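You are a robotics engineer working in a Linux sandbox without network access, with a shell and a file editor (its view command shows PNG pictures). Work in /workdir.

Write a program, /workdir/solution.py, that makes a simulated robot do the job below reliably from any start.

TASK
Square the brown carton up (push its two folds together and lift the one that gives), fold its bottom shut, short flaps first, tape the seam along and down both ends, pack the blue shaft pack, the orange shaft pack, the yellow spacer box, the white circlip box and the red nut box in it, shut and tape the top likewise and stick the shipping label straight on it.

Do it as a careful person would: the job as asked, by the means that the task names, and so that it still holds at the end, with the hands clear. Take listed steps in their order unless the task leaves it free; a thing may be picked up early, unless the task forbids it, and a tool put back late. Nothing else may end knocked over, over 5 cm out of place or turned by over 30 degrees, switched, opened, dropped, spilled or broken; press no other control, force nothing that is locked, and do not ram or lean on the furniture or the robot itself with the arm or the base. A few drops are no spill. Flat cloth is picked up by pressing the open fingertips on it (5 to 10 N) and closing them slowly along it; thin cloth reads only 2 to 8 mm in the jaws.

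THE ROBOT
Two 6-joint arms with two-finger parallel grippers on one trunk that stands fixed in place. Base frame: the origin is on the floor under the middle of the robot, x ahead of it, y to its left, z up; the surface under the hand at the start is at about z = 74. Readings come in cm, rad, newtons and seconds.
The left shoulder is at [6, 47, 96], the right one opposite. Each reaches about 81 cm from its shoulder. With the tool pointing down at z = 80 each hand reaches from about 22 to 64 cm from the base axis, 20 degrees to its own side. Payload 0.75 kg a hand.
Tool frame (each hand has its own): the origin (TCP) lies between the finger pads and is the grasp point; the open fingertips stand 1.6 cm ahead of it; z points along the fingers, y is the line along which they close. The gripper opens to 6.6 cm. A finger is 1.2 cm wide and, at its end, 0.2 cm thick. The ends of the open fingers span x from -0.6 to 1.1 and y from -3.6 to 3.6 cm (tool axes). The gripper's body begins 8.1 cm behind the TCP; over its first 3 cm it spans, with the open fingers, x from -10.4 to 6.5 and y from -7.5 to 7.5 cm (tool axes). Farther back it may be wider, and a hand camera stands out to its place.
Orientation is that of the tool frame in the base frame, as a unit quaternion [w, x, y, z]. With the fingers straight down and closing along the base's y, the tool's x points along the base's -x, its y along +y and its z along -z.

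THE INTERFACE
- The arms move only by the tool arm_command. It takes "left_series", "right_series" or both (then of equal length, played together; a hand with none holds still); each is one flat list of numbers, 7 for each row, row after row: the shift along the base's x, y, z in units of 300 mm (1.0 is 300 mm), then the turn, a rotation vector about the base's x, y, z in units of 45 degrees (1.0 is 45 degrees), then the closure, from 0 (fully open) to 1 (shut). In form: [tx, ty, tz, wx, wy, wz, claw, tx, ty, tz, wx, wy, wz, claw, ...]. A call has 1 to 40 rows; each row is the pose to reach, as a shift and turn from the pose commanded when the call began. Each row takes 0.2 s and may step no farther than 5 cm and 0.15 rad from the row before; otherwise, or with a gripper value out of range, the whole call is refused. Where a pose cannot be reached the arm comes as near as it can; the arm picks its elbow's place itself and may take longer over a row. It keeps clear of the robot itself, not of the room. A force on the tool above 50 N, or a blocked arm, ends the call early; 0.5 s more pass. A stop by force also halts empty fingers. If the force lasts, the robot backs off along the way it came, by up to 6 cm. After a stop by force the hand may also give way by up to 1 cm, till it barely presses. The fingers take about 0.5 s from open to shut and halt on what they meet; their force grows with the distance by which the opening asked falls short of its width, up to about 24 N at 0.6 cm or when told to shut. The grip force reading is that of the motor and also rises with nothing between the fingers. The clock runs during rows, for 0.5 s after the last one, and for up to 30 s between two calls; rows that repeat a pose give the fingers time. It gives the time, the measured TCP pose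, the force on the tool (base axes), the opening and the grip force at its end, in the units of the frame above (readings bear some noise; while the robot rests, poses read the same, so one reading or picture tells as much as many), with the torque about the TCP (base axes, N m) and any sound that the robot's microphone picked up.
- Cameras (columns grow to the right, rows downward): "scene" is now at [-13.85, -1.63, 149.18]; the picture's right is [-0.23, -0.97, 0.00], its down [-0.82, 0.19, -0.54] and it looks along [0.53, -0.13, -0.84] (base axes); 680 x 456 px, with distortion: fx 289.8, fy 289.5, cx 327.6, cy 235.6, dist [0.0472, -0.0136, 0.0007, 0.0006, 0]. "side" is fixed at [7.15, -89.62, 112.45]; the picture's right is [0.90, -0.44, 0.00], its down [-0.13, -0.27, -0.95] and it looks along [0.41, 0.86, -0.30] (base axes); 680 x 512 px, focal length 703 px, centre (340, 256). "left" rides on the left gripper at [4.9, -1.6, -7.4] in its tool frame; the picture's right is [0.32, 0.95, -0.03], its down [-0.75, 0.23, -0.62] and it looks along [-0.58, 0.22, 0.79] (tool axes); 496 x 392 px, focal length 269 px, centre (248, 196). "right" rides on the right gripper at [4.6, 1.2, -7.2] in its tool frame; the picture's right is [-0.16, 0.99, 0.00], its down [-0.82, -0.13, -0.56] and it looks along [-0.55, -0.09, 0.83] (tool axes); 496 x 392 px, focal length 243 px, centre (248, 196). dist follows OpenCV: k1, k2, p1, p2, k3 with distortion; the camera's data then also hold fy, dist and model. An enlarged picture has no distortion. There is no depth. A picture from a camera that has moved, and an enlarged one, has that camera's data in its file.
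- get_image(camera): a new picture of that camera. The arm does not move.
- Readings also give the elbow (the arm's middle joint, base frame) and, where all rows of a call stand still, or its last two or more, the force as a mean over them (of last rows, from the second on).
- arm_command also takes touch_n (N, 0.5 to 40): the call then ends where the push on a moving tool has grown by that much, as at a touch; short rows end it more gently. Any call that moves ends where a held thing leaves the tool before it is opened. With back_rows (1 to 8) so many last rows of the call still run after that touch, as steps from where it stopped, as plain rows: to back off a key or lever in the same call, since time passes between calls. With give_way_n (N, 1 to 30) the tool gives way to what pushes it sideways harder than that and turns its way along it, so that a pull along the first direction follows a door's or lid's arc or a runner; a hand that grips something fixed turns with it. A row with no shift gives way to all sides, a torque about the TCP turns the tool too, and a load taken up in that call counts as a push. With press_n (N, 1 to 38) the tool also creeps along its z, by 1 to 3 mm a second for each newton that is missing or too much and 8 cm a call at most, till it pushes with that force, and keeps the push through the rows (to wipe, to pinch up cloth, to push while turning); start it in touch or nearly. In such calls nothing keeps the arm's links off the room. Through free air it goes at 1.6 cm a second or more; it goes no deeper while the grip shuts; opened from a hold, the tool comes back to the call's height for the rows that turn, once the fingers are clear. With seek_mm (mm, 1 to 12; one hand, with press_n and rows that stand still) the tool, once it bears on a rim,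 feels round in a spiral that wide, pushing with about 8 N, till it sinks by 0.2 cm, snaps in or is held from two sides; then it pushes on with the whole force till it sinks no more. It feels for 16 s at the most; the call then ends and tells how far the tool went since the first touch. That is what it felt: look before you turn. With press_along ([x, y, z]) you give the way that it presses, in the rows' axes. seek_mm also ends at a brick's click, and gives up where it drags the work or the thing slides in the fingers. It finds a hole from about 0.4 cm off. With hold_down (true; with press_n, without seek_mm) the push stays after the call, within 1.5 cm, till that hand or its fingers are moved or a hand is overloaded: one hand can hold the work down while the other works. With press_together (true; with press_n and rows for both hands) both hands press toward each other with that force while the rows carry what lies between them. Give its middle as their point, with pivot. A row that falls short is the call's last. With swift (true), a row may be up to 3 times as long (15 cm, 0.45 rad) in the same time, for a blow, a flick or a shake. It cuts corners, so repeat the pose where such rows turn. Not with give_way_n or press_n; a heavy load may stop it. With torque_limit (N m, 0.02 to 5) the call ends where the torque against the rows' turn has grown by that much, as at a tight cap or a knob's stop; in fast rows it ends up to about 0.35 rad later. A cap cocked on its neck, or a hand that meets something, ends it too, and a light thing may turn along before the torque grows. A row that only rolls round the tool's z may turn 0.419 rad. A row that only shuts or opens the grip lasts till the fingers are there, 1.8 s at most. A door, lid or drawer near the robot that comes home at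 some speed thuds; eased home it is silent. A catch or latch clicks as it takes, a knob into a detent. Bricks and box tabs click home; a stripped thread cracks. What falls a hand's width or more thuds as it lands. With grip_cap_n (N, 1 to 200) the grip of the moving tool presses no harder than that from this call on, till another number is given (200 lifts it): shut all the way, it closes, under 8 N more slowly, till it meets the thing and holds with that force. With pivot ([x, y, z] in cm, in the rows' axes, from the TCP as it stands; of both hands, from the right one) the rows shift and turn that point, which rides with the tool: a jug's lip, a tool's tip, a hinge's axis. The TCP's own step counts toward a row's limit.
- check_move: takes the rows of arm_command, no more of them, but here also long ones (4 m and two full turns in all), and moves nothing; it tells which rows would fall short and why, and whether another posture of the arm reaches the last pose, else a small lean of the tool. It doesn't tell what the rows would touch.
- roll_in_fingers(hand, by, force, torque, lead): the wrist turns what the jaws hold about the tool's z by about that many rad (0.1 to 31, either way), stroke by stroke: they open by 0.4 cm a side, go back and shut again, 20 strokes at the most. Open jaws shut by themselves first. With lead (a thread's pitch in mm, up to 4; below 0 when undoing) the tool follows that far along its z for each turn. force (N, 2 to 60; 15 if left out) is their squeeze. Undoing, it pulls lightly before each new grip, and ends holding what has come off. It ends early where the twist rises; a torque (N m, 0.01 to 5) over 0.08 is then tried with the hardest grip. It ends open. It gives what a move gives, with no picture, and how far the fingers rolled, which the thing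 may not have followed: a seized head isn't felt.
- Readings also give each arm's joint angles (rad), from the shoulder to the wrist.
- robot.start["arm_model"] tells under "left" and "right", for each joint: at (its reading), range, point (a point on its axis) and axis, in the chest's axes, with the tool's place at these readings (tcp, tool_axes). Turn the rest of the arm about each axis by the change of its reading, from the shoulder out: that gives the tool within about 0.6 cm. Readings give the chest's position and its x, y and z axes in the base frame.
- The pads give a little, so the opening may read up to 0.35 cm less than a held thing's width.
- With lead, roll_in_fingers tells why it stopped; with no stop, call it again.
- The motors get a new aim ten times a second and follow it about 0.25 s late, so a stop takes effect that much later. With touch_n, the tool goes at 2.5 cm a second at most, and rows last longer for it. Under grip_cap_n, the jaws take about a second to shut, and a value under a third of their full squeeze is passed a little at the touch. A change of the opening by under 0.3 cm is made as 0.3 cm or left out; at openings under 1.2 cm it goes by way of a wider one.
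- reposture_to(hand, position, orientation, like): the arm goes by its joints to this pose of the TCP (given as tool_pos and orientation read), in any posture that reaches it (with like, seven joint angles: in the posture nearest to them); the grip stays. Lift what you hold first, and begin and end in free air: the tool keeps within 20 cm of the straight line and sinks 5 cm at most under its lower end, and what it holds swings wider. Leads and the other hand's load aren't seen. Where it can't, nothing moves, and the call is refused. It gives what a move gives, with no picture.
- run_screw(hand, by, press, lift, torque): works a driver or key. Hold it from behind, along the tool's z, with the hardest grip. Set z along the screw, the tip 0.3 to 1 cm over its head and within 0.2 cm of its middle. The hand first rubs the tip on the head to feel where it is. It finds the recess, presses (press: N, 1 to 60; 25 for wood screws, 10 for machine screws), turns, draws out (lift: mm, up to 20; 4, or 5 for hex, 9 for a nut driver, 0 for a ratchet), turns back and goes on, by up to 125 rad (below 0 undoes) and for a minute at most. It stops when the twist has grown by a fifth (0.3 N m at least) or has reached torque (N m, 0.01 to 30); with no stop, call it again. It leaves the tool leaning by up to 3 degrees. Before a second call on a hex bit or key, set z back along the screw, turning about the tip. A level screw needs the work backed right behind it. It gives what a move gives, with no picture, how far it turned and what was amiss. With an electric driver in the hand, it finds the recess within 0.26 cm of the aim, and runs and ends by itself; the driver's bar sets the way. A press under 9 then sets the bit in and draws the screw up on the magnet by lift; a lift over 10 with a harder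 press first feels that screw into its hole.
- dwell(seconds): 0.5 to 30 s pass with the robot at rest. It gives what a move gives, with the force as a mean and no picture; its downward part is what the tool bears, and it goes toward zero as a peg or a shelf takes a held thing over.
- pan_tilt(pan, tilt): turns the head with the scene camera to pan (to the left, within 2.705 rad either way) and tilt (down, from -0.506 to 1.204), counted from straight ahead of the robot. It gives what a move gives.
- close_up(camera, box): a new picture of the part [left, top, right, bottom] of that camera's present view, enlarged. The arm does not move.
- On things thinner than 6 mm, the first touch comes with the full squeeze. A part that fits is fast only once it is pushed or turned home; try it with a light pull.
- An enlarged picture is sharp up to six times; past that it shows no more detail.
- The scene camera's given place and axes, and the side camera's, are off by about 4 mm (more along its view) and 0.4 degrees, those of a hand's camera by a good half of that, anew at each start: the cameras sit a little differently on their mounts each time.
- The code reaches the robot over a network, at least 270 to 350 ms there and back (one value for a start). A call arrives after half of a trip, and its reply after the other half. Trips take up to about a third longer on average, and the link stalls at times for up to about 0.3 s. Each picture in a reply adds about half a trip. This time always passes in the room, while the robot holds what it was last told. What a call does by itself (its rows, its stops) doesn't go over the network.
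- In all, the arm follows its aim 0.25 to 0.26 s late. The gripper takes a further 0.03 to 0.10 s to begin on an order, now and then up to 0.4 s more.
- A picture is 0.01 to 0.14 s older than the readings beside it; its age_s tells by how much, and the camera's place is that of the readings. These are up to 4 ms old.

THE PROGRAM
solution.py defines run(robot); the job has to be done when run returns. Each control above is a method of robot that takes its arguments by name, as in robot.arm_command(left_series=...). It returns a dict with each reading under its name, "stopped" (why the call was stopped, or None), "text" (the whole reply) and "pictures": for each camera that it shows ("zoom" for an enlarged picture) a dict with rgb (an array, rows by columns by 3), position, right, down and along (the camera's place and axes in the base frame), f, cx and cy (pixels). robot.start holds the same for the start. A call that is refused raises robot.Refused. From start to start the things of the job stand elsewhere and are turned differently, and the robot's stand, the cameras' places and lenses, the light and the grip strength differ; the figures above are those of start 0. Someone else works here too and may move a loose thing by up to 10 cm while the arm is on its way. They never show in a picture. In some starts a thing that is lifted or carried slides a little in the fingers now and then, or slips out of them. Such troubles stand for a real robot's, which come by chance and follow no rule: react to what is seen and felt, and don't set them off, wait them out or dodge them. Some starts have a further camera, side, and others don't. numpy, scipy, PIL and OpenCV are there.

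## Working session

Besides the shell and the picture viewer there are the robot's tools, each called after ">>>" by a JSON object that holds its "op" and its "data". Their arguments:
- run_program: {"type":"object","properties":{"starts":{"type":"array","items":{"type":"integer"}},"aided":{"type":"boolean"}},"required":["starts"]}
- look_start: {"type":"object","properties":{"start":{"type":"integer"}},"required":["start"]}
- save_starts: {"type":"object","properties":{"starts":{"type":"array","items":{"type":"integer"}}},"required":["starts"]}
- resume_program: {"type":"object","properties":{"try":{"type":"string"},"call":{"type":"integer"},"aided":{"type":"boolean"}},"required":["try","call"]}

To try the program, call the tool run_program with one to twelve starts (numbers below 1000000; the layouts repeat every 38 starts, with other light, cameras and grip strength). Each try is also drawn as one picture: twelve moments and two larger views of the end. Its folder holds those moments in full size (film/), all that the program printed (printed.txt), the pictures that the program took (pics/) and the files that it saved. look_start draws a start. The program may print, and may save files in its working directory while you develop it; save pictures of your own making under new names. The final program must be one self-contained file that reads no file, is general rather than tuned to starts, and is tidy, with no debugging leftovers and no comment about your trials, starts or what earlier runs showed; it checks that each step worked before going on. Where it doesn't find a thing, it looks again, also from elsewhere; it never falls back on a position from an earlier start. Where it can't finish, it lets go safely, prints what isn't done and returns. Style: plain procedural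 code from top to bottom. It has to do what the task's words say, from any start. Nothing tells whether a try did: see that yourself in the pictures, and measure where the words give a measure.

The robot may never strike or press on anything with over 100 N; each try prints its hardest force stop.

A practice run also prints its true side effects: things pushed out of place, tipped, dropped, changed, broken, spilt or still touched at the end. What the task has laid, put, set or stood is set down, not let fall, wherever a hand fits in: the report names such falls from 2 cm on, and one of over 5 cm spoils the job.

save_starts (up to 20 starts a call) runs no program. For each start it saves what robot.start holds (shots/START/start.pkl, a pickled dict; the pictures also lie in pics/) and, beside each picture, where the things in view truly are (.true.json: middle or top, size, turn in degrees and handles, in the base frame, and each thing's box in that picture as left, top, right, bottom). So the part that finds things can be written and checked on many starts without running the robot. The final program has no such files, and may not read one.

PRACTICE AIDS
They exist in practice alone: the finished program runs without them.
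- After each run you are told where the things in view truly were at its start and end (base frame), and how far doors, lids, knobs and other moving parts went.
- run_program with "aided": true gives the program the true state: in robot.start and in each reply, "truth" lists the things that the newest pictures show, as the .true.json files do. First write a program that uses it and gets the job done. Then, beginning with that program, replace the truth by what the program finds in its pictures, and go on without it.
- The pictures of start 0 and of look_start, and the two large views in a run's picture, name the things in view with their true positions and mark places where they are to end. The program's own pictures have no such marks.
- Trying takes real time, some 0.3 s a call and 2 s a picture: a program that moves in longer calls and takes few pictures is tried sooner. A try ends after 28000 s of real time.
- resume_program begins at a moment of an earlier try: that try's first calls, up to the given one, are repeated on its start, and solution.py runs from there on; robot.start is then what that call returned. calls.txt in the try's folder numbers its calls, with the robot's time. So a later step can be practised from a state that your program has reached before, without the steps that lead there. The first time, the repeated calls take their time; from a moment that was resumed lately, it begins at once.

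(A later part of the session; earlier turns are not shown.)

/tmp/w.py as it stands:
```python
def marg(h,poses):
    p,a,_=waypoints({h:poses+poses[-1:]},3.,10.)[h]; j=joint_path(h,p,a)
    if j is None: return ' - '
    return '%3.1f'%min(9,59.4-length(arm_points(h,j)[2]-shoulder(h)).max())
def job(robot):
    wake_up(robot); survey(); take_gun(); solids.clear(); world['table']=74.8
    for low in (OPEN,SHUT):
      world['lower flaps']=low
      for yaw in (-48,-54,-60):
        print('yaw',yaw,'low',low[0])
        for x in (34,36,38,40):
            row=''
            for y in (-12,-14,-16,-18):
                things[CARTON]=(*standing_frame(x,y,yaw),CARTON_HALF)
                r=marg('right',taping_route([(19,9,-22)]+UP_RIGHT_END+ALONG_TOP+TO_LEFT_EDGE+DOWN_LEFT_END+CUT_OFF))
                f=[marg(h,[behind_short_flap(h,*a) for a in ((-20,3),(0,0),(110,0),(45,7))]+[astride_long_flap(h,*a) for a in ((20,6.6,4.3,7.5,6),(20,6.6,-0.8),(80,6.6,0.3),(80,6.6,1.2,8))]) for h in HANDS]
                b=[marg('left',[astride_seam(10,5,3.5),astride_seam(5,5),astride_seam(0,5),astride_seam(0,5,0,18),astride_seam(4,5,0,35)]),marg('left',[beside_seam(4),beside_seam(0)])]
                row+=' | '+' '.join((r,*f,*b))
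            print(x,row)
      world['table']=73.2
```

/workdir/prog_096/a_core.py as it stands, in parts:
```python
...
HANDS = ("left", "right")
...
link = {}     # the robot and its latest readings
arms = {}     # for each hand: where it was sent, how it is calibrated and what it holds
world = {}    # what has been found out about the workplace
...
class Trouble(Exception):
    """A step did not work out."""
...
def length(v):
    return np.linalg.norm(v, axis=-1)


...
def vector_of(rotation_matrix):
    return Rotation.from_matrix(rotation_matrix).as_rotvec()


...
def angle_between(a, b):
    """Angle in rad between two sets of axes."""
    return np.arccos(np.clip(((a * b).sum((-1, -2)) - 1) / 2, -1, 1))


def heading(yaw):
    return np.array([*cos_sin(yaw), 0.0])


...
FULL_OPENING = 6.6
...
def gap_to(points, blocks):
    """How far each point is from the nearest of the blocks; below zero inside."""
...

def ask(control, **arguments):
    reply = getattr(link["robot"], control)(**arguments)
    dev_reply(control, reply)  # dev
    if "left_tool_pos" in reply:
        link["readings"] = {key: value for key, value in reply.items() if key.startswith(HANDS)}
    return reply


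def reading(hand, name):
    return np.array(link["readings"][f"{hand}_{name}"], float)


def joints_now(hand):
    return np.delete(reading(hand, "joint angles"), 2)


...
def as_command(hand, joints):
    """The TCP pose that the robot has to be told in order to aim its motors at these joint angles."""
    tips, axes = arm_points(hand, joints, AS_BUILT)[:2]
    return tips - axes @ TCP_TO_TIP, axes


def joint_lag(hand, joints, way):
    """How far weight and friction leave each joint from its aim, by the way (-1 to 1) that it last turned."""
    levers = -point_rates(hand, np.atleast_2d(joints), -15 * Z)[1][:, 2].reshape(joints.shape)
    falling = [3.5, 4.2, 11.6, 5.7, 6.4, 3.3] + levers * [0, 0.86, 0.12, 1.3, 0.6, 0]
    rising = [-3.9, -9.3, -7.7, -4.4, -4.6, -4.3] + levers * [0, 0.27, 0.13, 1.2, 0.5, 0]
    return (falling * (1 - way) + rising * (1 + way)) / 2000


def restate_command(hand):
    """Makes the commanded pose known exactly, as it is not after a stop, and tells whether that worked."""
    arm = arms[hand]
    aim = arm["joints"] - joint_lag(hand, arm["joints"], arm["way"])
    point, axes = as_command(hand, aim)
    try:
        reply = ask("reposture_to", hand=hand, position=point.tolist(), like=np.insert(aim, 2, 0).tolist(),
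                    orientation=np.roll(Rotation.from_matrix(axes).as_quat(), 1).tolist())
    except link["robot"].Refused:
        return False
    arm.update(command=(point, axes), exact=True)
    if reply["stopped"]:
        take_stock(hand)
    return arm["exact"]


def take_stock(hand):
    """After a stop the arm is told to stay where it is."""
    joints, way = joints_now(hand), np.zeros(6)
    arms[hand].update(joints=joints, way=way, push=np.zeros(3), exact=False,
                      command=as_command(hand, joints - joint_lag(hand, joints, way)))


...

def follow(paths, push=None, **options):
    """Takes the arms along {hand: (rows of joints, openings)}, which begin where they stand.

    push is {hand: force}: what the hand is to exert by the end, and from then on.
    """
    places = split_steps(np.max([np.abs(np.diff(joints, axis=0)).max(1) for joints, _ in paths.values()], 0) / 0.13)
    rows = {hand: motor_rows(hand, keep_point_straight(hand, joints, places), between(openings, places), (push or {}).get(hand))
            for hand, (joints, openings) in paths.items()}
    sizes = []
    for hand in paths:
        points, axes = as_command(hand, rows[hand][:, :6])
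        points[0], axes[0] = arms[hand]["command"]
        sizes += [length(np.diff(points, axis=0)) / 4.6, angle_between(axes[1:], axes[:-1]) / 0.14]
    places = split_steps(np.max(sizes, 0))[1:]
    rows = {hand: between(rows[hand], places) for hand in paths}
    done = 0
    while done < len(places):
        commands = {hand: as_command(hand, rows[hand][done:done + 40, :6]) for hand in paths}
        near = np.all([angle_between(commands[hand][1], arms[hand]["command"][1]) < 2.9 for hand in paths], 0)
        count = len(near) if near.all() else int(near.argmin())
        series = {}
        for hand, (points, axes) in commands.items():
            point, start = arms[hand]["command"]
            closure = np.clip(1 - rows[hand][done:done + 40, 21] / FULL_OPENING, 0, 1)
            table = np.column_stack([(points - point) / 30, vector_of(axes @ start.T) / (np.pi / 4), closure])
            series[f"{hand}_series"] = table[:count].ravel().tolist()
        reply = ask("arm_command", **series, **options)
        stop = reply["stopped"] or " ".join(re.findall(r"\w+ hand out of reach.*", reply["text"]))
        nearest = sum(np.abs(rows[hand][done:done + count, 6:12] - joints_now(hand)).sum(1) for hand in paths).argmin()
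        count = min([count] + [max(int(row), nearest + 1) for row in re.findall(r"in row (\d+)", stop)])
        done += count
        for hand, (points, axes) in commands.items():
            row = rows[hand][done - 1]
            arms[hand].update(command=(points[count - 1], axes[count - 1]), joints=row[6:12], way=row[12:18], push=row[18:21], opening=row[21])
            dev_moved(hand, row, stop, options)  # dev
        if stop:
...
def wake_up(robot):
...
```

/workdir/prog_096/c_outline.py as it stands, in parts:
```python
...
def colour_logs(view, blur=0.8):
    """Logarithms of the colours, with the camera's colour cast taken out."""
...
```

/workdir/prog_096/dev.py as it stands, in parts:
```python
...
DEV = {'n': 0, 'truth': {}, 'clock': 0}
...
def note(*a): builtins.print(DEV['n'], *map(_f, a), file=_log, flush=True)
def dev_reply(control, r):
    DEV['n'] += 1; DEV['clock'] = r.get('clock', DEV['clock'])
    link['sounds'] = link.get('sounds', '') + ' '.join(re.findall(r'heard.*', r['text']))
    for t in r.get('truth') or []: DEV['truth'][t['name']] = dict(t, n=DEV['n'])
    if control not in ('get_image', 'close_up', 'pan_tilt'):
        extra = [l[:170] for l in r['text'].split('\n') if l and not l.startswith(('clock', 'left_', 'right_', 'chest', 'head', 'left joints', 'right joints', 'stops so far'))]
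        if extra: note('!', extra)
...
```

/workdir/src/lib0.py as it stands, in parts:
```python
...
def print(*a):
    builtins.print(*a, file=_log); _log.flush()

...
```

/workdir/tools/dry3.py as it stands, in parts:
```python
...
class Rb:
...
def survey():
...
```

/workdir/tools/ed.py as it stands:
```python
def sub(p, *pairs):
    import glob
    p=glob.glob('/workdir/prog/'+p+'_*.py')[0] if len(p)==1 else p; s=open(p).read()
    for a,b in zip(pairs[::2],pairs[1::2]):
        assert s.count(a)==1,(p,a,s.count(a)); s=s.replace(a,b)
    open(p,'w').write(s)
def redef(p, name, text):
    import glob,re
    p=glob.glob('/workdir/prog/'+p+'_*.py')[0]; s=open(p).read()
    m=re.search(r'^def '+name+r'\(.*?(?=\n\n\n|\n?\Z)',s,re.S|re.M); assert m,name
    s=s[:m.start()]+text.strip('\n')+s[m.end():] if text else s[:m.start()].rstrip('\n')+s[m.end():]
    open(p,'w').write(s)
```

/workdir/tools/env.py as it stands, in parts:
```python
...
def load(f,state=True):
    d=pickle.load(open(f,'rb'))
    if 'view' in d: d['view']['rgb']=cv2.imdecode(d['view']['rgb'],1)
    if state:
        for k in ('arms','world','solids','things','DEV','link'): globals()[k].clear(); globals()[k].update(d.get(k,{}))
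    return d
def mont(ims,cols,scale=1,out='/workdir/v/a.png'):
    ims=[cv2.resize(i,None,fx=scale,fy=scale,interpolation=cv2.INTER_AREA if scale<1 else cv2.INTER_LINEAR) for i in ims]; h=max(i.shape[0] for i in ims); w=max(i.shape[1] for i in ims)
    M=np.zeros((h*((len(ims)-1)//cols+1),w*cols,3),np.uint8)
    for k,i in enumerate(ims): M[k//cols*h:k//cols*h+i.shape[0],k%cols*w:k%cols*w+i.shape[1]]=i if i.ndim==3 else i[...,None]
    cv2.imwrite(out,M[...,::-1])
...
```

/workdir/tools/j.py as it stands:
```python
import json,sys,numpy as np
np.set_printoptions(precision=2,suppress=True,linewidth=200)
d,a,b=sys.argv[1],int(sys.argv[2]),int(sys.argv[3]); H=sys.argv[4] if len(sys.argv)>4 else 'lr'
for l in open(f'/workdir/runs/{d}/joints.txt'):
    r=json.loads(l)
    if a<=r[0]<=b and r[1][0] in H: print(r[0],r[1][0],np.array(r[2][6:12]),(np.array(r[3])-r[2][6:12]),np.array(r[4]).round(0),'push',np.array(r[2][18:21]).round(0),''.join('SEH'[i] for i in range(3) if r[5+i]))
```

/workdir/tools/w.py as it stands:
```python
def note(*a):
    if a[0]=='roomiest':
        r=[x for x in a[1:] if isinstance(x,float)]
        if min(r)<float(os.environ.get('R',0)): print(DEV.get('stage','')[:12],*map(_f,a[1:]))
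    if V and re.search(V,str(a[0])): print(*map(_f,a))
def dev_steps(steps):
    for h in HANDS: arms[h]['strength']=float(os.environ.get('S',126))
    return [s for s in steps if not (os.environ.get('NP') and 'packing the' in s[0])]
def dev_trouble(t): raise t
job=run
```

```bash
cd /workdir && python3 tools/j.py 096_start19 808 884 l | awk 'NR%3==1' | cut -c1-130; grep -n ' ! ' runs/096_start19/log.txt | cut -c1-200 | tail -5; python3 tools/j.py 096_start33 296 370 l | awk 'NR%4==1' | cut -c1-130
```

```text
808 l [ 1.17  0.78  1.02 -0.07  1.03  0.28] [ 0.   -0.02 -0.02  0.   -0.01 -0.  ] [-6. 14.  1.] push [  0.   0. -12.] E
818 l [ 1.17  0.78  1.02 -0.07  1.03  0.28] [-0.   -0.01 -0.02  0.01 -0.   -0.01] [-4.  6.  8.] push [  3.  -4. -22.] E
826 l [ 1.17  0.78  1.02 -0.07  1.03  0.28] [-0.   -0.   -0.02  0.01 -0.01 -0.01] [-1.  1.  6.] push [  0.  -0. -22.] E
835 l [ 1.2   0.56  1.37 -0.26  0.6   0.46] [ 0.   -0.03 -0.05  0.01  0.01 -0.02] [  6. -15.   0.] push [0. 0. 0.] E
838 l [ 0.79  0.86  1.25  1.36  0.59 -1.05] [ 0.01 -0.01  0.02  0.07 -0.03 -0.02] [-2.  4. 10.] push [  0.   0. -22.] E
846 l [ 0.79  0.86  1.25  1.36  0.59 -1.05] [ 0.01 -0.01  0.02  0.07 -0.02 -0.01] [-4.  4. 10.] push [  0.   0. -22.] E
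856 l [ 0.79  0.86  1.25  1.36  0.59 -1.05] [ 0.01 -0.    0.03  0.07 -0.02 -0.01] [ 1. -0. 10.] push [ -3.   4. -22.] E
866 l [ 0.8   0.79  1.25  1.26  0.61 -0.92] [ 0.01 -0.02 -0.03  0.03 -0.02  0.02] [-2.  1. -4.] push [0. 0. 0.] E
522:854 ! (heard: rip)
524:856 ! (heard: rip)
526:858 ! (heard: rip, snap, rip)
528:860 ! (heard: snap)
544:890 ! (left hand out of reach, approached as far as the arm can: row 22 (row 22: joint 6 at its end (1 is at the shoulder); short by 0.4 cm and 0.052 rad))
297 l [1.15 0.73 0.87 0.01 1.23 0.2 ] [-0.01 -0.01 -0.03  0.    0.01 -0.01] [ 1. -4. 12.] push [  0.   0. -22.] E
310 l [1.15 0.73 0.87 0.01 1.23 0.2 ] [-0.01 -0.   -0.03  0.    0.01 -0.01] [-1. -1. 10.] push [  0.  -0. -22.] E
320 l [ 0.77  0.67  1.21  1.15  0.74 -0.75] [-0.   -0.02 -0.06  0.01 -0.02  0.04] [ 11. -11.  -1.] push [0. 0. 0.] E
328 l [ 0.77  0.73  1.25  1.24  0.7  -0.88] [-0.   -0.    0.01  0.02 -0.03  0.01] [ 3. -3.  8.] push [  0.   0. -22.] E
340 l [ 0.77  0.73  1.25  1.24  0.7  -0.88] [-0.   -0.    0.01  0.03 -0.03  0.03] [-1. -1. 10.] push [ -3.   4. -22.] E
351 l [-0.25 -0.5   1.75  0.    1.3   0.  ] [ 0.02  0.02 -0.11 -0.01  0.02  0.02] [6. 1. 6.] push [0. 0. 0.] E
370 l [ 1.25  0.44  2.07  0.51 -0.71 -0.27] [-0.03 -0.05 -0.04 -0.04  0.   -0.01] [-3.  7.  3.] push [ 10. -15.   0.] E
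```

```bash
cd /workdir && sed -n '1876p;1855p' solution.py; awk '$1>=255 && $1<=271' runs/096_start36/log.txt | grep 'carton\|TROUB' | cut -c1-200; echo; awk '$1>=395 && $1<=440' runs/096_start23/log.txt | grep -v heard | cut -c1-260
```

```text
    move(swing=4, left=on_pads(*most_room("left", [(17,), (19,), (22,), (26,)], on_pads, AT_WORK, 0.1)[1]))
    move(right=taping_route(CUT_OFF[2:]))
257 carton fit [ 37.42 -19.6  -54.68  91.06  71.5   89.81  60.1   90.  ] 0.98 0.86
257  carton (31.10 -24.60 87.30) -55.00 90  {backB:59.9 frontB:72.4 leftB:88.4}
262 carton fit [ 36.06 -22.68 -41.03  89.64  90.    90.    90.    90.  ] 0.91 0.70
262  carton (30.90 -29.00 87.30) -41.00 90  {backB:39.8 frontB:40.7 leftB:86.3 rightB:86.2}
271 TROUBLE the left arm does not reach (seal:1927 run_tape:1855 move:474)

400 in hand red tape gun [-0.17 -0.   -0.14 -0.52 -1.35 -2.91] 0.98 0.58 (off [ 0.09 -0.07 -0.05])
401 seen true [ 0.49 -0.09  7.24] model [-0.17 -0.39  7.52] sent [-0.28 -0.3   7.75] w 2.18 carton [0.5  0.2  0.17] 6 
402 carton fit [ 32.97  -4.11 -39.36  91.96  90.    90.    90.    90.  ] 0.86 0.64
402  carton (28.00 -10.80 87.00) -39.00 90  {backwall:87.7 leftwall:92.3}
405 on -0.45 true [0.86 0.13 6.25] model [0.88 0.18 6.15] sent [ 1.1 -0.   5.7] w 2.18 carton [0.5  0.16 0.17] 7 
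407 on 0.10 true [-7.73  0.15  6.18] model [-7.65  0.3   6.15] sent [-8.    0.    6.25] w 2.18 carton [0.5  0.16 0.17] 9 
409 rolled true [-12.81  -0.12   6.12] model [-12.67   0.37   6.16] sent [-13.3    0.     6.15] w 2.18 carton [0.5  0.16 0.17] 11 
411 in hand red tape gun [ 0.22 -0.07  0.52 -0.09  2.7  -2.46] 0.99 0.21 (off [ 0.31 -0.03  0.28])
412 seen true [-16.19  -0.31   3.7 ] model [-15.95   0.01   3.86] sent [-15.8  -0.    4.6] w 2.18 carton [0.5  0.16 0.17] 11 
415 on 0.26 true [-14.8   -0.36   3.66] model [-14.7   -0.08   3.86] sent [-14.96  -0.     4.22] w 2.21 carton [0.5  0.16 0.17] 12 
417 on 0.55 true [-14.82  -0.47   1.93] model [-14.7    0.12   1.98] sent [-15.26   0.     1.79] w 2.24 carton [0.5  0.16 0.17] 13 snap
419 on 0.24 true [-14.78  -0.5    2.  ] model [-14.7    0.13   1.94] sent [-14.94   0.     2.02] w 2.26 carton [0.5  0.16 0.17] 13 snap
421 rolled true [-14.65  -0.36   1.91] model [-14.45   0.74   1.92] sent [-14.7   0.    0. ] w 2.29 carton [0.5  0.16 0.17] 13 snap
424 in hand red tape gun [ 0.1  -0.09  0.38  1.45  0.87 -2.05] 0.97 0.22 (off [ 0.31 -0.05  0.17])
425 seen true [-20.6   -0.76   0.48] model [-20.06   0.02   0.46] sent [-20.  -0.   1.] w 2.29 carton [0.42 0.09 0.17] 13 snap
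425 UNREACHABLE right now [ 1.7   0.73  0.71 -0.9   1.48  0.7 ] worst 5 7 [ 16.71  11.28 114.28] [ 1.65  0.81  0.2  -0.82  1.71  0.41] [ 1.65  0.81  0.2   2.32 -1.66 -2.73] first [ 1.7   0.73  0.71 -0.9   1.48  0.7 ] last [ 1.64  0.78  0.2  -0.8   1.72  0.39]
425 TROUBLE the right arm does not reach (seal:1927 run_tape:1876 move:474)
425 CKPT trouble t 958.50 cpu 82.95
```

```bash
cd /workdir && awk '$1>=231 && $1<=385' runs/096_start23/log.txt | grep ' carton (\|TROUB\|CKPT\|closed\|tape \[\|! (st' | cut -c1-170 ; awk '$1>=254 && $1<=262' runs/096_start36/log.txt | cut -c1-170
```

```text
231  carton (28.00 -21.30 87.00) -52.00 90  {leftB:-3.8 rightB:-2.8}
231 CKPT shutting and taping its bottom t 533.20 cpu 62.62
232  carton (28.00 -21.30 87.00) -52.00 90  {leftB:-3.8 rightB:-2.8}
235  carton (28.00 -21.30 87.00) -52.00 90  {leftB:-3.8 rightB:-2.8}
237 shorts carton (28.00 -21.20 87.00) -52.00 90  {backwall:92.4 leftB:105.5 leftwall:87.6 rightB:110.8 rightwall:87.6}
241  carton (28.00 -21.20 87.00) -52.00 90  {backwall:92.5 leftB:55.4 leftwall:87.5 rightB:58.3 rightwall:87.5}
245  carton (28.30 -21.70 87.00) -50.00 90  {backB:40.8 frontB:40.3 leftB:93.7 rightB:94.0}
246 closed l p [31.86 -7.45 92.57] dp [-0.25 -0.19  0.01] dR [-0.1 -0.4 -0.3] F [ 1.9 -4.5 27.4] w 2.29
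246 closed r p [ 37.58 -24.7   92.87] dp [-0.12  0.75  0.31] dR [ 1.  -0.2  0.6] F [-14.    3.6  26.9] w 2.6
247  carton (28.60 -21.70 87.00) -51.00 90  {backB:71.6 frontB:67.7 leftB:93.2 rightB:93.3}
247 CKPT  t 577.70 cpu 66.62
250  carton (28.60 -21.70 87.00) -51.00 90  {backB:38.3 frontB:67.8 leftB:87.8 rightB:93.1}
253 astride carton (28.60 -21.70 87.00) -51.00 90  {backB:68.8 frontB:67.8 rightB:93.1}
256  carton (28.70 -21.90 87.00) -51.00 90  {backB:68.6 frontB:64.5}
260  carton (28.70 -22.00 87.00) -50.00 90  {}
278  carton (28.80 -22.00 87.00) -50.00 90  {}
302  carton (28.80 -22.00 87.00) -51.00 90  {}
336  carton (28.90 -21.90 87.00) -51.00 90  {}
339  carton (28.90 -21.90 87.00) -51.00 90  {}
343  carton (27.10 -19.00 87.00) -53.00 90  {}
344 closed l p [31.71 -7.68 92.97] dp [-0.47 -0.18  0.41] dR [-0.  -0.7 -0.9] F [-1.4  2.9 26.6] w 1.82
344 closed r p [ 38.84 -25.88  93.02] dp [ 0.56 -0.36  0.47] dR [-0.1 -0.7 -1.2] F [-8.3 -5.8 29.5] w 1.74
345  carton (27.00 -19.00 87.00) -53.00 90  {}
345 CKPT  t 799.10 cpu 75.02
348  carton (25.70 -11.60 90.50) -46.00 89  {backwall:87.7 leftwall:92.3 rightwall:92.3}
349  carton (25.70 -11.60 90.50) -46.00 89  {backwall:87.7 leftwall:92.3 rightwall:92.3}
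350  carton (25.70 -11.60 90.50) -46.00 89  {backwall:87.7 leftwall:92.3 rightwall:92.3}
353 astride carton (27.00 -12.50 87.00) -46.00 90  {backwall:87.7 leftwall:92.3 rightwall:92.3}
356  carton (27.90 -10.70 87.00) -39.00 90  {backwall:87.7 leftwall:92.3 rightwall:92.3}
360  carton (27.90 -10.80 87.00) -39.00 90  {backwall:87.7 leftwall:92.3}
378  carton (27.90 -10.80 87.00) -39.00 90  {backwall:87.7 leftwall:92.3}
254 astride carton (31.50 -22.80 87.30) -57.00 90  {backB:66.6 backwall:87.9 frontB:72.9 leftwall:92.1 rightB:93.8}
254 astride l p [31.93 -8.89 95.19] dp [ 0.28 -0.08  0.86] dR [-0.8 -1.1 -0.5] F [ 2.5 -0.7  9.2] w 6.59
257 carton fit [ 37.42 -19.6  -54.68  91.06  71.5   89.81  60.1   90.  ] 0.98 0.86
257  carton (31.10 -24.60 87.30) -55.00 90  {backB:59.9 frontB:72.4 leftB:88.4}
259 held l p [ 31.03 -10.67  92.83] dp [-0.03 -0.05 -0.09] dR [ 0.5 -1.  -1.2] F [-0.6  2.6 17. ] w 5.04
262 carton fit [ 36.06 -22.68 -41.03  89.64  90.    90.    90.    90.  ] 0.91 0.70
262  carton (30.90 -29.00 87.30) -41.00 90  {backB:39.8 frontB:40.7 leftB:86.3 rightB:86.2}
```

```bash
cd /workdir && awk '$1>=333 && $1<=340' runs/096_start23/log.txt | cut -c1-170; cat tools/vw.py; ls runs/096_start23/ | grep 'view_033'; python3 tools/vw.py runs/096_start36 3 0.6 257 262 runs/096_start23:336
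```

```text
336 carton fit [ 35.25 -16.47 -50.48  91.12  81.81  90.27  33.35  90.  ] 0.92 0.82
336  carton (28.90 -21.90 87.00) -51.00 90  {}
339 carton fit [ 35.23 -16.51 -50.42  90.8   81.93  90.13  30.56  79.95] 0.86 0.69
339  carton (28.90 -21.90 87.00) -51.00 90  {}
# vw.py run cols scale n n n ... : saved views with fitted outline
import sys; A=sys.argv[1:]
exec(open('/workdir/tools/env.py').read())
ims=[]
for n in A[3:]:
    r,n=(n.split(':') if ':' in n else (A[0],n))
    for f in sorted(glob.glob(f'runs/{r}/view_*{n}*')) if not n.isdigit() else glob.glob(f'runs/{r}/view_{int(n):04d}*')[:1]:
        d=load(f); im=d['view']['rgb'].copy()
        if 'parts' in d and not os.environ.get('RAW'): im=draw(d['view'],d['parts'])
        cv2.putText(im,f.split('start')[1].replace('/view_',' ')[:-4],(3,16),0,0.55,(255,255,0),2); ims.append(im)
mont(ims,int(A[1]),float(A[2]))
view_0336_carton.pkl
view_0339_carton.pklTraceback (most recent call last):
  File "/workdir/tools/vw.py", line 11, in <module>
    mont(ims,int(A[1]),float(A[2]))
    ~~~~^^^^^^^^^^^^^^^^^^^^^^^^^^^
  File "<string>", line 15, in mont
ValueError: max() iterable argument is empty
```

View /workdir/v/a.png

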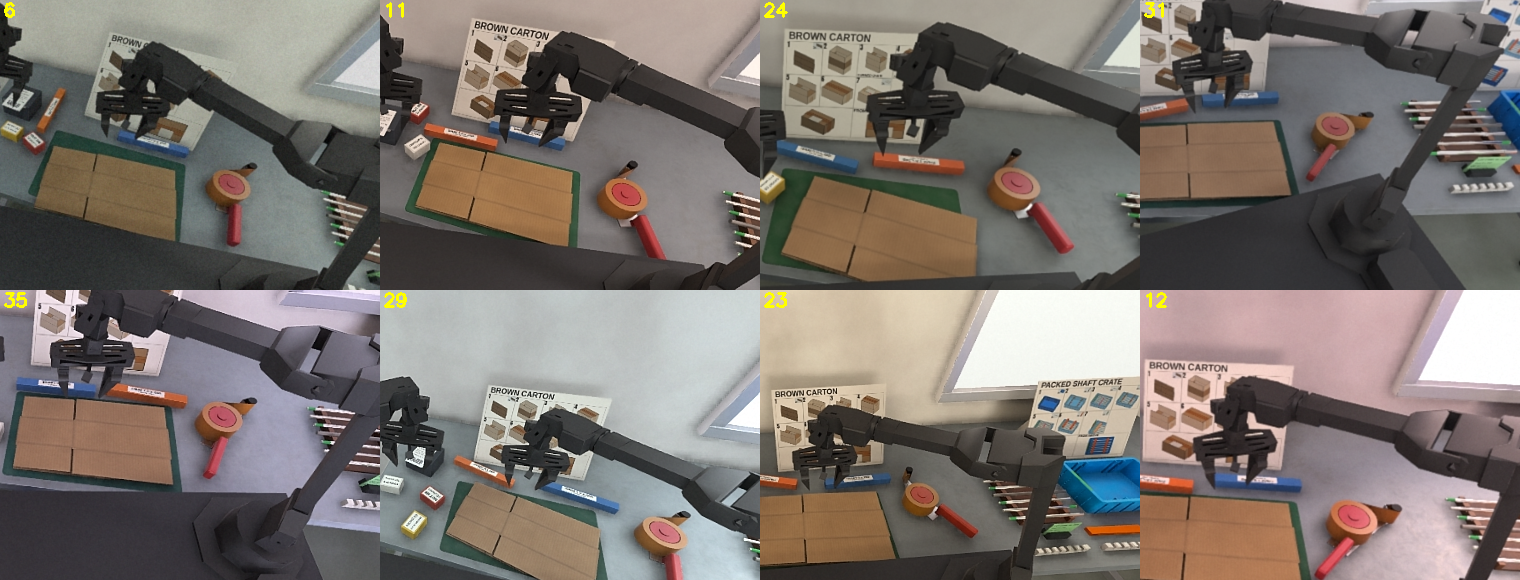

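```bash
cd /workdir && python3 tools/vw.py 096_start36 3 0.6 257 262 096_start23:336 096_start15:373 096_start15:427 096_start15:368 && awk '$1>=355 && $1<=428' runs/096_start15/log.txt | grep ' carton (\|TROUB\|held\|closed\|! (st' | cut -c1-150
```

```text
357  carton (31.70 -22.10 88.30) -55.00 90  {backB:39.9 backwall:87.7 frontB:73.5 leftwall:92.3 rightB:93.9 rightwall:92.3}
361 astride carton (31.70 -22.10 88.30) -55.00 90  {backB:65.2 backwall:87.7 frontB:73.6 leftwall:92.3 rightB:94.0 rightwall:92.3}
364  carton (30.40 -23.20 87.90) -52.00 86  {backB:48.0 frontB:70.9 leftB:88.2}
365  carton (30.40 -23.20 87.90) -52.00 86  {backB:48.0 frontB:70.9 leftB:88.2}
366  carton (30.40 -23.20 87.90) -52.00 86  {backB:48.0 frontB:70.9 leftB:88.2}
368 held l p [31.24 -9.65 95.06] dp [ 0.09 -0.21  1.05] dR [-0.6 -1.6 -1. ] F [-1.2  4.4 18.1] w 5.12
371  carton (29.50 -25.40 87.70) -47.00 84  {backB:44.5 backT:-3.3 frontB:42.3 leftB:86.6 rightB:86.7}
372  carton (29.50 -25.40 87.70) -47.00 84  {backB:44.5 backT:-3.3 frontB:42.3 leftB:86.6 rightB:86.7}
373  carton (29.50 -25.40 87.70) -47.00 84  {backB:44.5 backT:-3.3 frontB:42.3 leftB:86.6 rightB:86.7}
373 TROUBLE the carton is not as expected (seal:1924 fold_shut:1599 see_shut:1408 see_standing:1399 fit_carton:1176)
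387  carton (31.30 -25.60 88.30) -43.00 90  {backB:40.0 frontB:40.6 rightB:86.2}
390  carton (31.30 -25.60 88.30) -43.00 90  {backB:40.0 frontB:40.6 leftB:86.3 rightB:86.2}
396  carton (31.50 -21.90 89.00) -53.00 90  {backB:39.0 frontB:40.1 leftB:86.2 rightB:86.1}
400  carton (31.70 -21.80 88.30) -53.00 90  {backB:39.0 frontB:40.0 leftB:86.2 rightB:86.1}
403  carton (31.70 -21.80 88.30) -53.00 90  {backB:39.0 frontB:40.0 leftB:86.2 rightB:86.1}
407  carton (31.20 -21.80 88.30) -55.00 90  {backB:45.4 backwall:88.3 frontB:45.7 leftB:94.0 leftwall:91.7 rightB:94.3 rightwall:91.7}
408 ! (stopped in row 11 (right hand): the held thing left the tool; the commanded pose is now the measured one)
409 closed l p [35.48 -8.   94.23] dp [-0.15 -0.19 -0.14] dR [ 0.3 -0.3 -0.4] F [  7.7 -13.6  10. ] w 2.33
409 closed r p [ 40.74 -25.69  94.31] dp [-0.15  0.41 -0.06] dR [ 1.2 -0.2  0.6] F [-1.5  3.9 14.2] w 1.98
410  carton (31.60 -21.50 88.20) -57.00 89  {backB:73.7 backwall:87.7 frontB:73.9 leftB:94.6 leftwall:92.3 rightB:92.2 rightwall:92.3}
413  carton (31.60 -21.60 88.20) -57.00 90  {backB:41.7 backwall:88.1 frontB:74.1 leftwall:91.9 rightB:93.3 rightwall:91.9}
417 astride carton (31.60 -21.70 88.20) -57.00 90  {backB:65.8 backwall:88.2 frontB:74.2 leftwall:91.8 rightB:93.6 rightwall:91.8}
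420  carton (30.50 -23.00 87.90) -54.00 85  {backB:49.6 frontB:71.6 leftB:88.3}
422 held l p [32.21 -9.38 95.13] dp [ 0.26 -0.1   1.12] dR [-0.7 -1.8 -0.9] F [ 1.1 -1.9 21.2] w 5.13
425  carton (29.10 -24.40 87.70) -50.00 85  {backB:47.3 backT:-2.8 frontB:42.8 leftB:86.9 rightB:86.9}
426  carton (29.10 -24.40 87.70) -50.00 85  {backB:47.3 backT:-2.8 frontB:42.8 leftB:86.9 rightB:86.9}
427  carton (29.10 -24.40 87.70) -50.00 85  {backB:47.3 backT:-2.8 frontB:42.8 leftB:86.9 rightB:86.9}
427 TROUBLE the carton is not as expected (seal:1924 fold_shut:1599 see_shut:1408 see_standing:1399 fit_carton:1176)
```

View /workdir/v/a.png

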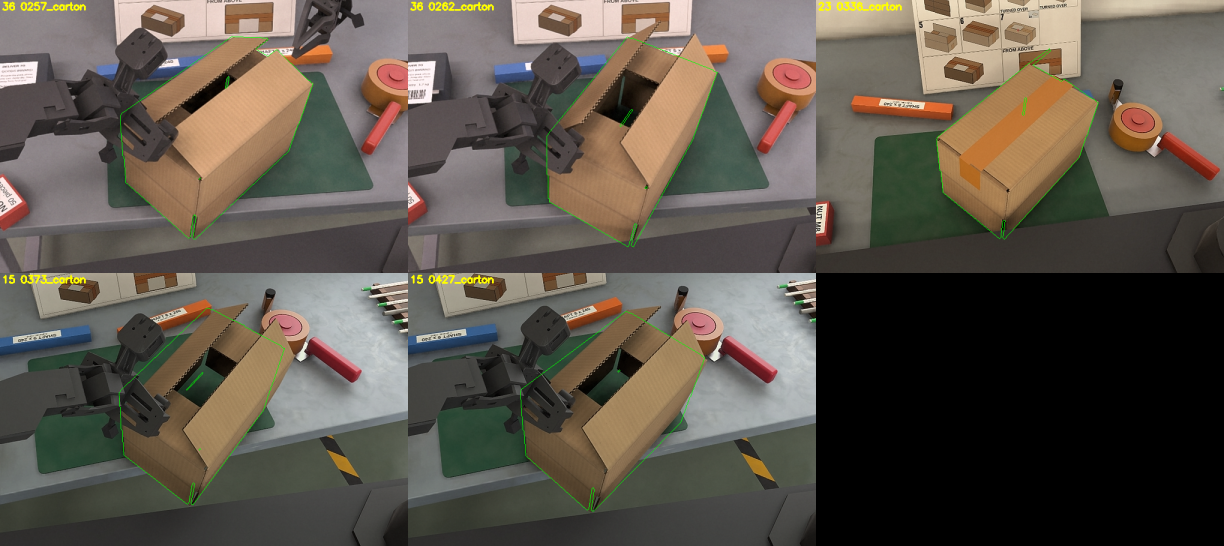

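```bash
cd /workdir && cat > /tmp/x.py <<'EOF'
exec(open('/workdir/tools/w.py').read())
def job(r):
    wake_up(r); survey(); m,a,_=world['mat']; W=world['taping place']; p=np.r_[W[:2],0]-11*heading(W[2])
    print(Rb.s, W[0].round(1), world['packing place'][:2].round(1), 'in mat', (-gap_to(p+74*Z,[world['mat']])).round(1), end=' | ')
    raise StopIteration
_j=job
def job(r):
    try: _j(r)
    except StopIteration: pass
EOF
python3 tools/dry3.py /tmp/x.py all | sed 's/|.*//' | tr '\n' ';'
```

```text
0 36.0 [33.  -1.2] in mat 7.5 ;1 37.5 [35.  0.] in mat 0.5 ;2 37.5 [35.  0.] in mat 3.7 ;3 37.5 [35.  0.] in mat -0.6 ;4 37.5 [35. -4.] in mat 1.8 ;5 37.5 [35.  0.] in mat -0.2 ;6 37.5 [35.  0.] in mat 5.1 ;7 37.5 [34.1 -0.6] in mat 5.8 ;8 37.5 [35. -4.] in mat 1.7 ;9 37.5 [35.  0.] in mat -0.9 ;10 37.5 [35. -4.] in mat 3.5 ;11 37.5 [33.2 -1.1] in mat 7.2 ;12 37.5 [35.  0.] in mat 5.1 ;13 37.5 [33.9 -0.7] in mat 5.6 ;14 37.5 [35.  0.] in mat 2.4 ;15 39.3 [36.6  0.9] in mat -2.4 ;16 36.5 [33.  -1.2] in mat 7.9 ;17 37.5 [35.  0.] in mat 2.1 ;18 37.5 [35.  0.] in mat -1.0 ;19 37.5 [35. -4.] in mat 0.9 ;20 37.5 [35.  0.] in mat 2.0 ;21 37.5 [35.  0.] in mat -1.4 ;22 37.5 [35.  0.] in mat 3.8 ;23 35.0 [33.  -1.2] in mat 9.5 ;24 37.0 [35. -4.] in mat 4.8 ;25 37.5 [35.  0.] in mat 1.5 ;26 37.5 [35.  0.] in mat 2.5 ;27 37.5 [33.6 -0.8] in mat 6.6 ;28 37.5 [35.  0.] in mat 4.5 ;29 37.5 [35.  -1.1] in mat 4.8 ;30 37.5 [35.  0.] in mat -1.8 ;31 37.5 [35. -4.] in mat 3.8 ;32 37.5 [35.  0.] in mat 2.2 ;33 37.5 [35.  0.] in mat 0.7 ;34 37.5 [35.  0.] in mat 2.4 ;35 37.5 [34.4 -0.5] in mat 5.9 ;36 37.5 [35. -4.] in mat 0.6 ;37 37.5 [35. -4.] in mat 1.4 ;
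```

```bash
cd /workdir && grep ' tape \[' runs/096_start19/log.txt | cut -c1-120; awk '$1>=270 && $1<=345' runs/096_start19/log.txt | grep ' on \| rolled t\| seen \|in hand\|grip red\|roomiest gun' | cut -c1-150; grep -c . /dev/null; for d in runs/096_*; do echo $d $(grep ' tape \[' $d/log.txt | wc -l); done
```

```text
381 tape [2.09 2.12 2.2  2.13 2.17 2.15 2.03 0.89 0.88 0.88 1.98]
466 tape [2.09 2.13 2.22 2.13 2.16 2.14 2.06 2.01 2.04 2.02 2.07]
469 tape [2.05 2.19]
481 tape [2.1  2.12 2.22 2.14 2.15 2.13 2.04 2.02 2.04 2.01 2.07]
484 tape [2.06 2.24]
569 tape [2.12 2.1  2.2  2.15 2.17 2.16 2.04 2.03 2.05 2.02 2.07]
572 tape [2.06 2.19]
877 tape [1.99 2.01 2.2  2.13 2.08 2.09 2.11 2.14 2.1  2.1  2.03]
880 tape [2.31 2.26]
300 roomiest gun 4.54 (38 0)
306 grip red tape gun r p [ 39.43 -67.28  76.09] dp [-0.02 -0.17 -0.09] dR [ 0.   0.  -0.4] F [-6.6  6.9  4.9] w 2.16
312 in hand red tape gun [-0.08 -0.04  0.01  0.56  2.51 -0.34] 0.90 0.69 (off [ 0.13 -0.2   0.01])
314 in hand red tape gun [ 0.02  0.05 -0.    0.12 -0.4  -1.12] 0.93 0.71 (off [ 0.17 -0.08 -0.02])
315 seen true [17.63 -0.02  0.39] model [17.36 -0.14  0.66] sent [17.38 -0.12  1.09] w 2.16 carton [-0.99 -0.54  0.57] 0 
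319 on 0.87 true [14.09  0.05  0.09] model [14.7  -0.13 -0.46] sent [15.59 -0.   -0.47] w 2.16 carton [-0.9  -0.62  0.57] 0 
321 on 0.61 true [13.65 -0.1   0.63] model [14.7  -0.27 -0.59] sent [15.32 -0.   -0.17] w 2.16 carton [-0.98 -0.56  0.57] 0 
323 on 0.09 true [13.56 -0.37  1.2 ] model [14.7  -0.36 -0.23] sent [14.79 -0.    0.4 ] w 2.16 carton [-0.98 -0.56  0.57] 0 
325 on 0.36 true [13.33 -0.23  4.07] model [14.7  -0.24  2.28] sent [15.06 -0.    2.59] w 2.16 carton [-0.98 -0.56  0.57] 1 
327 on 0.07 true [13.34 -0.08  4.4 ] model [14.7  -0.22  2.57] sent [14.77  0.    2.92] w 2.16 carton [-0.98 -0.56  0.57] 1 
329 rolled true [12.97 -0.01  7.25] model [14.31 -0.13  5.42] sent [14.7  0.   5.4] w 2.16 carton [-0.98 -0.56  0.57] 1 
331 in hand red tape gun [ 0.87 -0.13  0.05  0.2   0.7  -6.97] 0.92 0.70 (off [ 0.1  -0.05  0.01])
332 seen true [10.02 -0.09  7.98] model [10.02 -0.18  7.83] sent [10.01  0.17  7.72] w 2.2 carton [-0.84 -0.54  0.47] 1 
335 on -0.32 true [12.83 -0.05  6.7 ] model [13.4  -0.02  6.15] sent [12.46 -0.    5.82] w 2.16 carton [-0.86 -0.4   0.27] 2 
337 rolled true [-0.34 -0.9   6.19] model [ 0.51 -0.44  5.42] sent [-0.   -0.    6.15] w 2.2 carton [-1.2  -0.55  0.07] 2 snap
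344 in hand red tape gun [-0.01  0.09 -0.08 -0.07 -1.94 -3.76] 0.99 0.77 (off [ 0.26  0.05 -0.06])
345 seen true [-0.31 -0.59  8.  ] model [-0.34 -0.72  7.75] sent [-0.5  -0.53  7.71] w 2.2 carton [-1.34 -0.55  0.07] 2 snap
0
runs/096_start1 2
runs/096_start11 0
runs/096_start15 3
runs/096_start19 9
runs/096_start20 2
runs/096_start23 2
runs/096_start28 2
runs/096_start33 2
runs/096_start36 4
runs/096_start5 2
```

```bash
cd /workdir && cat tools/env.py && cat > /tmp/x.py <<'EOF'
exec(open('/workdir/tools/env.py').read())
ims=[]
for f in sorted(glob.glob('runs/09[56]_*/view_*tape.pkl')):
    d=load(f); v=d['view']; px=d['pixels']
    red,_,blue=cv2.remap(colour_logs(v,2.0),px,None,cv2.INTER_LINEAR,borderMode=cv2.BORDER_REPLICATE).T
    m=np.abs(red[2]-red[3]).max()
    if m>0.17:
        print(f[5:-9],m.round(2)); im=v['rgb'].copy()
        for p in px.reshape(-1,2): cv2.circle(im,np.int32(p).tolist(),3,(0,255,0),1)
        ims.append(im)
mont(ims[:6],3,0.6)
EOF
python3 /tmp/x.py; awk '$1>=296 && $1<=318' runs/096_start19/log.txt | grep 'carton [(f]' | cut -c1-150
```

```text
# exec this: program namespace for offline work
import os,sys,glob
os.makedirs('/tmp/dry',exist_ok=True); os.chdir('/tmp/dry')
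for _p in sorted(glob.glob('/workdir/prog/[a-z]_*.py'))+['/workdir/prog/dev.py']: exec(compile(open(_p).read(),_p,'exec'))
os.chdir('/workdir'); STATE=''
def note(*a): print(*map(_f,a))
def dev_view(*a,**k): pass
def load(f,state=True):
    d=pickle.load(open(f,'rb'))
    if 'view' in d: d['view']['rgb']=cv2.imdecode(d['view']['rgb'],1)
    if state:
        for k in ('arms','world','solids','things','DEV','link'): globals()[k].clear(); globals()[k].update(d.get(k,{}))
    return d
def mont(ims,cols,scale=1,out='/workdir/v/a.png'):
    ims=[cv2.resize(i,None,fx=scale,fy=scale,interpolation=cv2.INTER_AREA if scale<1 else cv2.INTER_LINEAR) for i in ims]; h=max(i.shape[0] for i in ims); w=max(i.shape[1] for i in ims)
    M=np.zeros((h*((len(ims)-1)//cols+1),w*cols,3),np.uint8)
    for k,i in enumerate(ims): M[k//cols*h:k//cols*h+i.shape[0],k%cols*w:k%cols*w+i.shape[1]]=i if i.ndim==3 else i[...,None]
    cv2.imwrite(out,M[...,::-1])
def draw(view,parts,col=(0,255,0),im=None):
    im=view['rgb'].copy() if im is None else im
    cv2.drawContours(im,cv2.findContours(silhouette(view,parts),cv2.RETR_LIST,cv2.CHAIN_APPROX_NONE)[0],-1,col,1); return im
095_start10/view_0418 0.62
095_start10/view_0693 0.64
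095_start15/view_0402 1.32
095_start19/view_0399 0.44
096_start19/view_0469 0.45
096_start19/view_0484 0.53
096_start19/view_0572 0.21
096_start19/view_0880 0.19
299 carton fit [ 37.12 -17.78 -53.58  90.85  90.    90.    90.    90.  ] 0.94 0.70
299  carton (29.80 -22.50 88.50) -54.00 88  {}
316 carton fit [ 37.13 -17.65 -53.6   91.24  90.    90.    90.    90.  ] 0.89 0.66
316  carton (29.80 -22.30 88.60) -54.00 88  {frontB:88.2}
```

View /workdir/v/a.png

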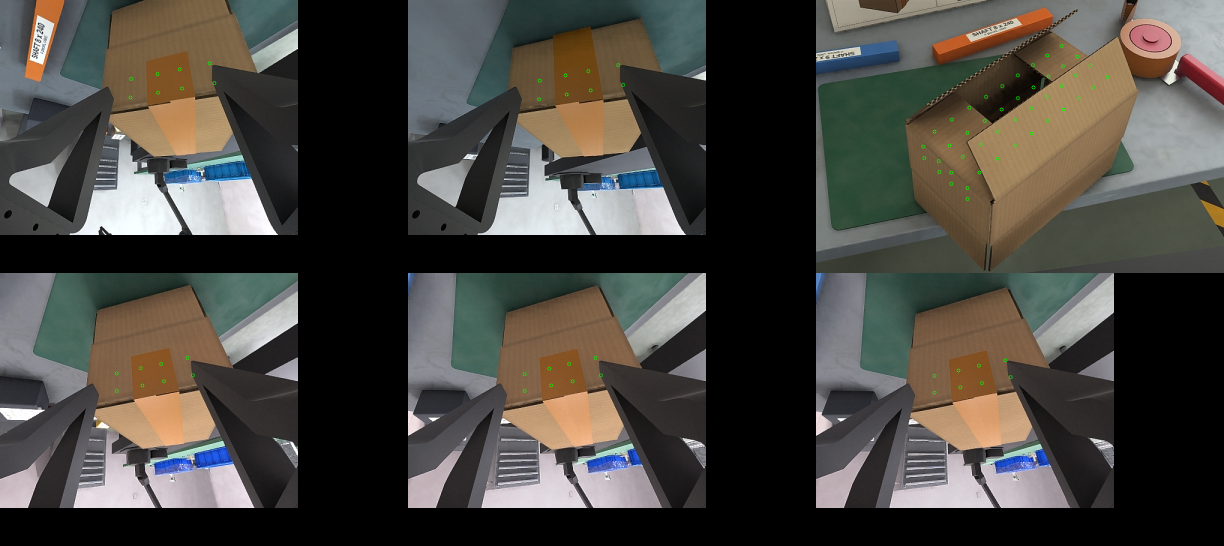

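```bash
cd /workdir && grep -n '"command"\|command=' prog/*.py tools/*.py | cut -c1-140; cat > /tmp/e.py <<'EOF'
exec(open('/workdir/tools/ed.py').read())
redef('a','ask','''
def ask(control, **arguments):
    try:
        reply = getattr(link["robot"], control)(**arguments)
    except link["robot"].Refused as refusal:
        DEV["n"] += 1; note("REFUSED", control, str(refusal))  # dev
        raise Trouble(str(refusal)) from refusal
    dev_reply(control, reply)  # dev
    if "left_tool_pos" in reply:
        link["readings"] = {key: value for key, value in reply.items() if key.startswith(HANDS)}
    return reply
''')
redef('a','restate_command','''
def restate_command(hand):
    """Makes the commanded pose known exactly, as it is not after a stop, and tells whether that worked."""
    arm = arms[hand]
    aim = arm["joints"] - joint_lag(hand, arm["joints"], arm["way"])
    point, axes = as_command(hand, aim)
    try:
        reply = ask("reposture_to", hand=hand, position=point.tolist(), like=np.insert(aim, 2, 0).tolist(),
                    orientation=np.roll(Rotation.from_matrix(axes).as_quat(), 1).tolist())
    except Trouble:
        return False
    arm.update(aim=aim, exact=True)
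    if reply["stopped"]:
        for each in HANDS:
            take_stock(each)
    return arm["exact"]
''')
redef('a','take_stock','''
def take_stock(hand):
    """After a stop both arms are told to stay where they are."""
    joints, way = joints_now(hand), np.zeros(6)
    arms[hand].update(joints=joints, way=way, push=np.zeros(3), exact=False, aim=joints - joint_lag(hand, joints, way))
''')
sub('a','''        points, axes = as_command(hand, rows[hand][:, :6])
        points[0], axes[0] = arms[hand]["command"]
''','''        rows[hand][0, :6] = arms[hand]["aim"]
        points, axes = as_command(hand, rows[hand][:, :6])
''','''        commands = {hand: as_command(hand, rows[hand][done:done + 40, :6]) for hand in paths}
        near = np.all([angle_between(commands[hand][1], arms[hand]["command"][1]) < 2.9 for hand in paths], 0)
        count = len(near) if near.all() else int(near.argmin())
        series = {}
        for hand, (points, axes) in commands.items():
            point, start = arms[hand]["command"]
            closure = np.clip(1 - rows[hand][done:done + 40, 21] / FULL_OPENING, 0, 1)
            table = np.column_stack([(points - point) / 30, vector_of(axes @ start.T) / (np.pi / 4), closure])
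            series[f"{hand}_series"] = table[:count].ravel().tolist()
        reply = ask("arm_command", **series, **options)
''','''        tables = {hand: as_series(hand, rows[hand][done:done + 40]) for hand in paths}
        within_half_turn = np.all([length(table[:, 3:6]) < 3.7 for table in tables.values()], 0)
        count = int(np.append(within_half_turn, False).argmin())
        reply = ask("arm_command", **{f"{hand}_series": tables[hand][:count].ravel().tolist() for hand in paths}, **options)
''','''        for hand, (points, axes) in commands.items():
            row = rows[hand][done - 1]
            arms[hand].update(command=(points[count - 1], axes[count - 1]), joints''','''        for hand in paths:
            row = rows[hand][done - 1]
            arms[hand].update(aim=row[:6], joints''',
'''def follow(paths''','''def as_series(hand, rows):
    """Motor rows as the robot wants them: shifts and turns from the present command, and closures."""
    (point, start), (points, axes) = as_command(hand, arms[hand]["aim"]), as_command(hand, rows[:, :6])
    return np.column_stack([(points - point) / 30, vector_of(axes @ start.T) / (np.pi / 4), np.clip(1 - rows[:, 21] / FULL_OPENING, 0, 1)])


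def follow(paths''')
EOF
python3 /tmp/e.py; grep -h ' ! ' runs/09[3-6]*/log.txt | grep -v 'heard' | sed 's/^[0-9]* //; s/row [0-9]*/row N/g; s/[0-9.]* cm and [0-9.]* rad//' | cut -c1-190 | sort | uniq -c | sort -rn | head -20; grep -n 'refus' -i runs/096_start20/calls.txt | head -3; tail -2 runs/096_start20/calls.txt | cut -c1-150
```

```text
prog/a_core.py:280:    arm.update(command=(point, axes), exact=True)
prog/a_core.py:290:                      command=as_command(hand, joints - joint_lag(hand, joints, way)))
prog/a_core.py:341:        points[0], axes[0] = arms[hand]["command"]
prog/a_core.py:348:        near = np.all([angle_between(commands[hand][1], arms[hand]["command"][1]) < 2.9 for hand in paths], 0)
prog/a_core.py:352:            point, start = arms[hand]["command"]
prog/a_core.py:363:            arms[hand].update(command=(points[count - 1], axes[count - 1]), joints=row[6:12], way=row[12:18], push=row[18
     15 ! (stopped in row N (left hand): the held thing left the tool; the commanded pose is now the measured one)
      8 ! (stopped in row N (right hand): the held thing left the tool; the commanded pose is now the measured one)
      6 ! (left hand out of reach, approached as far as the arm can: row N (row N: joint 4, 6 at its end (1 is at the shoulder); short by ))
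      1 ! (stopped in row N (right hand): the force on the tool passed its limit at 50 N (the readings are from after the stop); the commanded pose is now the measured one)
      1 ! (stopped in row N (left hand): the force on the tool passed its limit at 50 N (the readings are from after the stop); the commanded pose is now the measured one)
      1 ! (left hand out of reach, approached as far as the arm can: row N (row N: the arm can't take that pose from this posture; short by ))
      1 ! (left hand out of reach, approached as far as the arm can: row N (row N: joint 6 at its end (1 is at the shoulder); short by ))
566 1378.5 s get_image
567 1382.2 s arm_command
```

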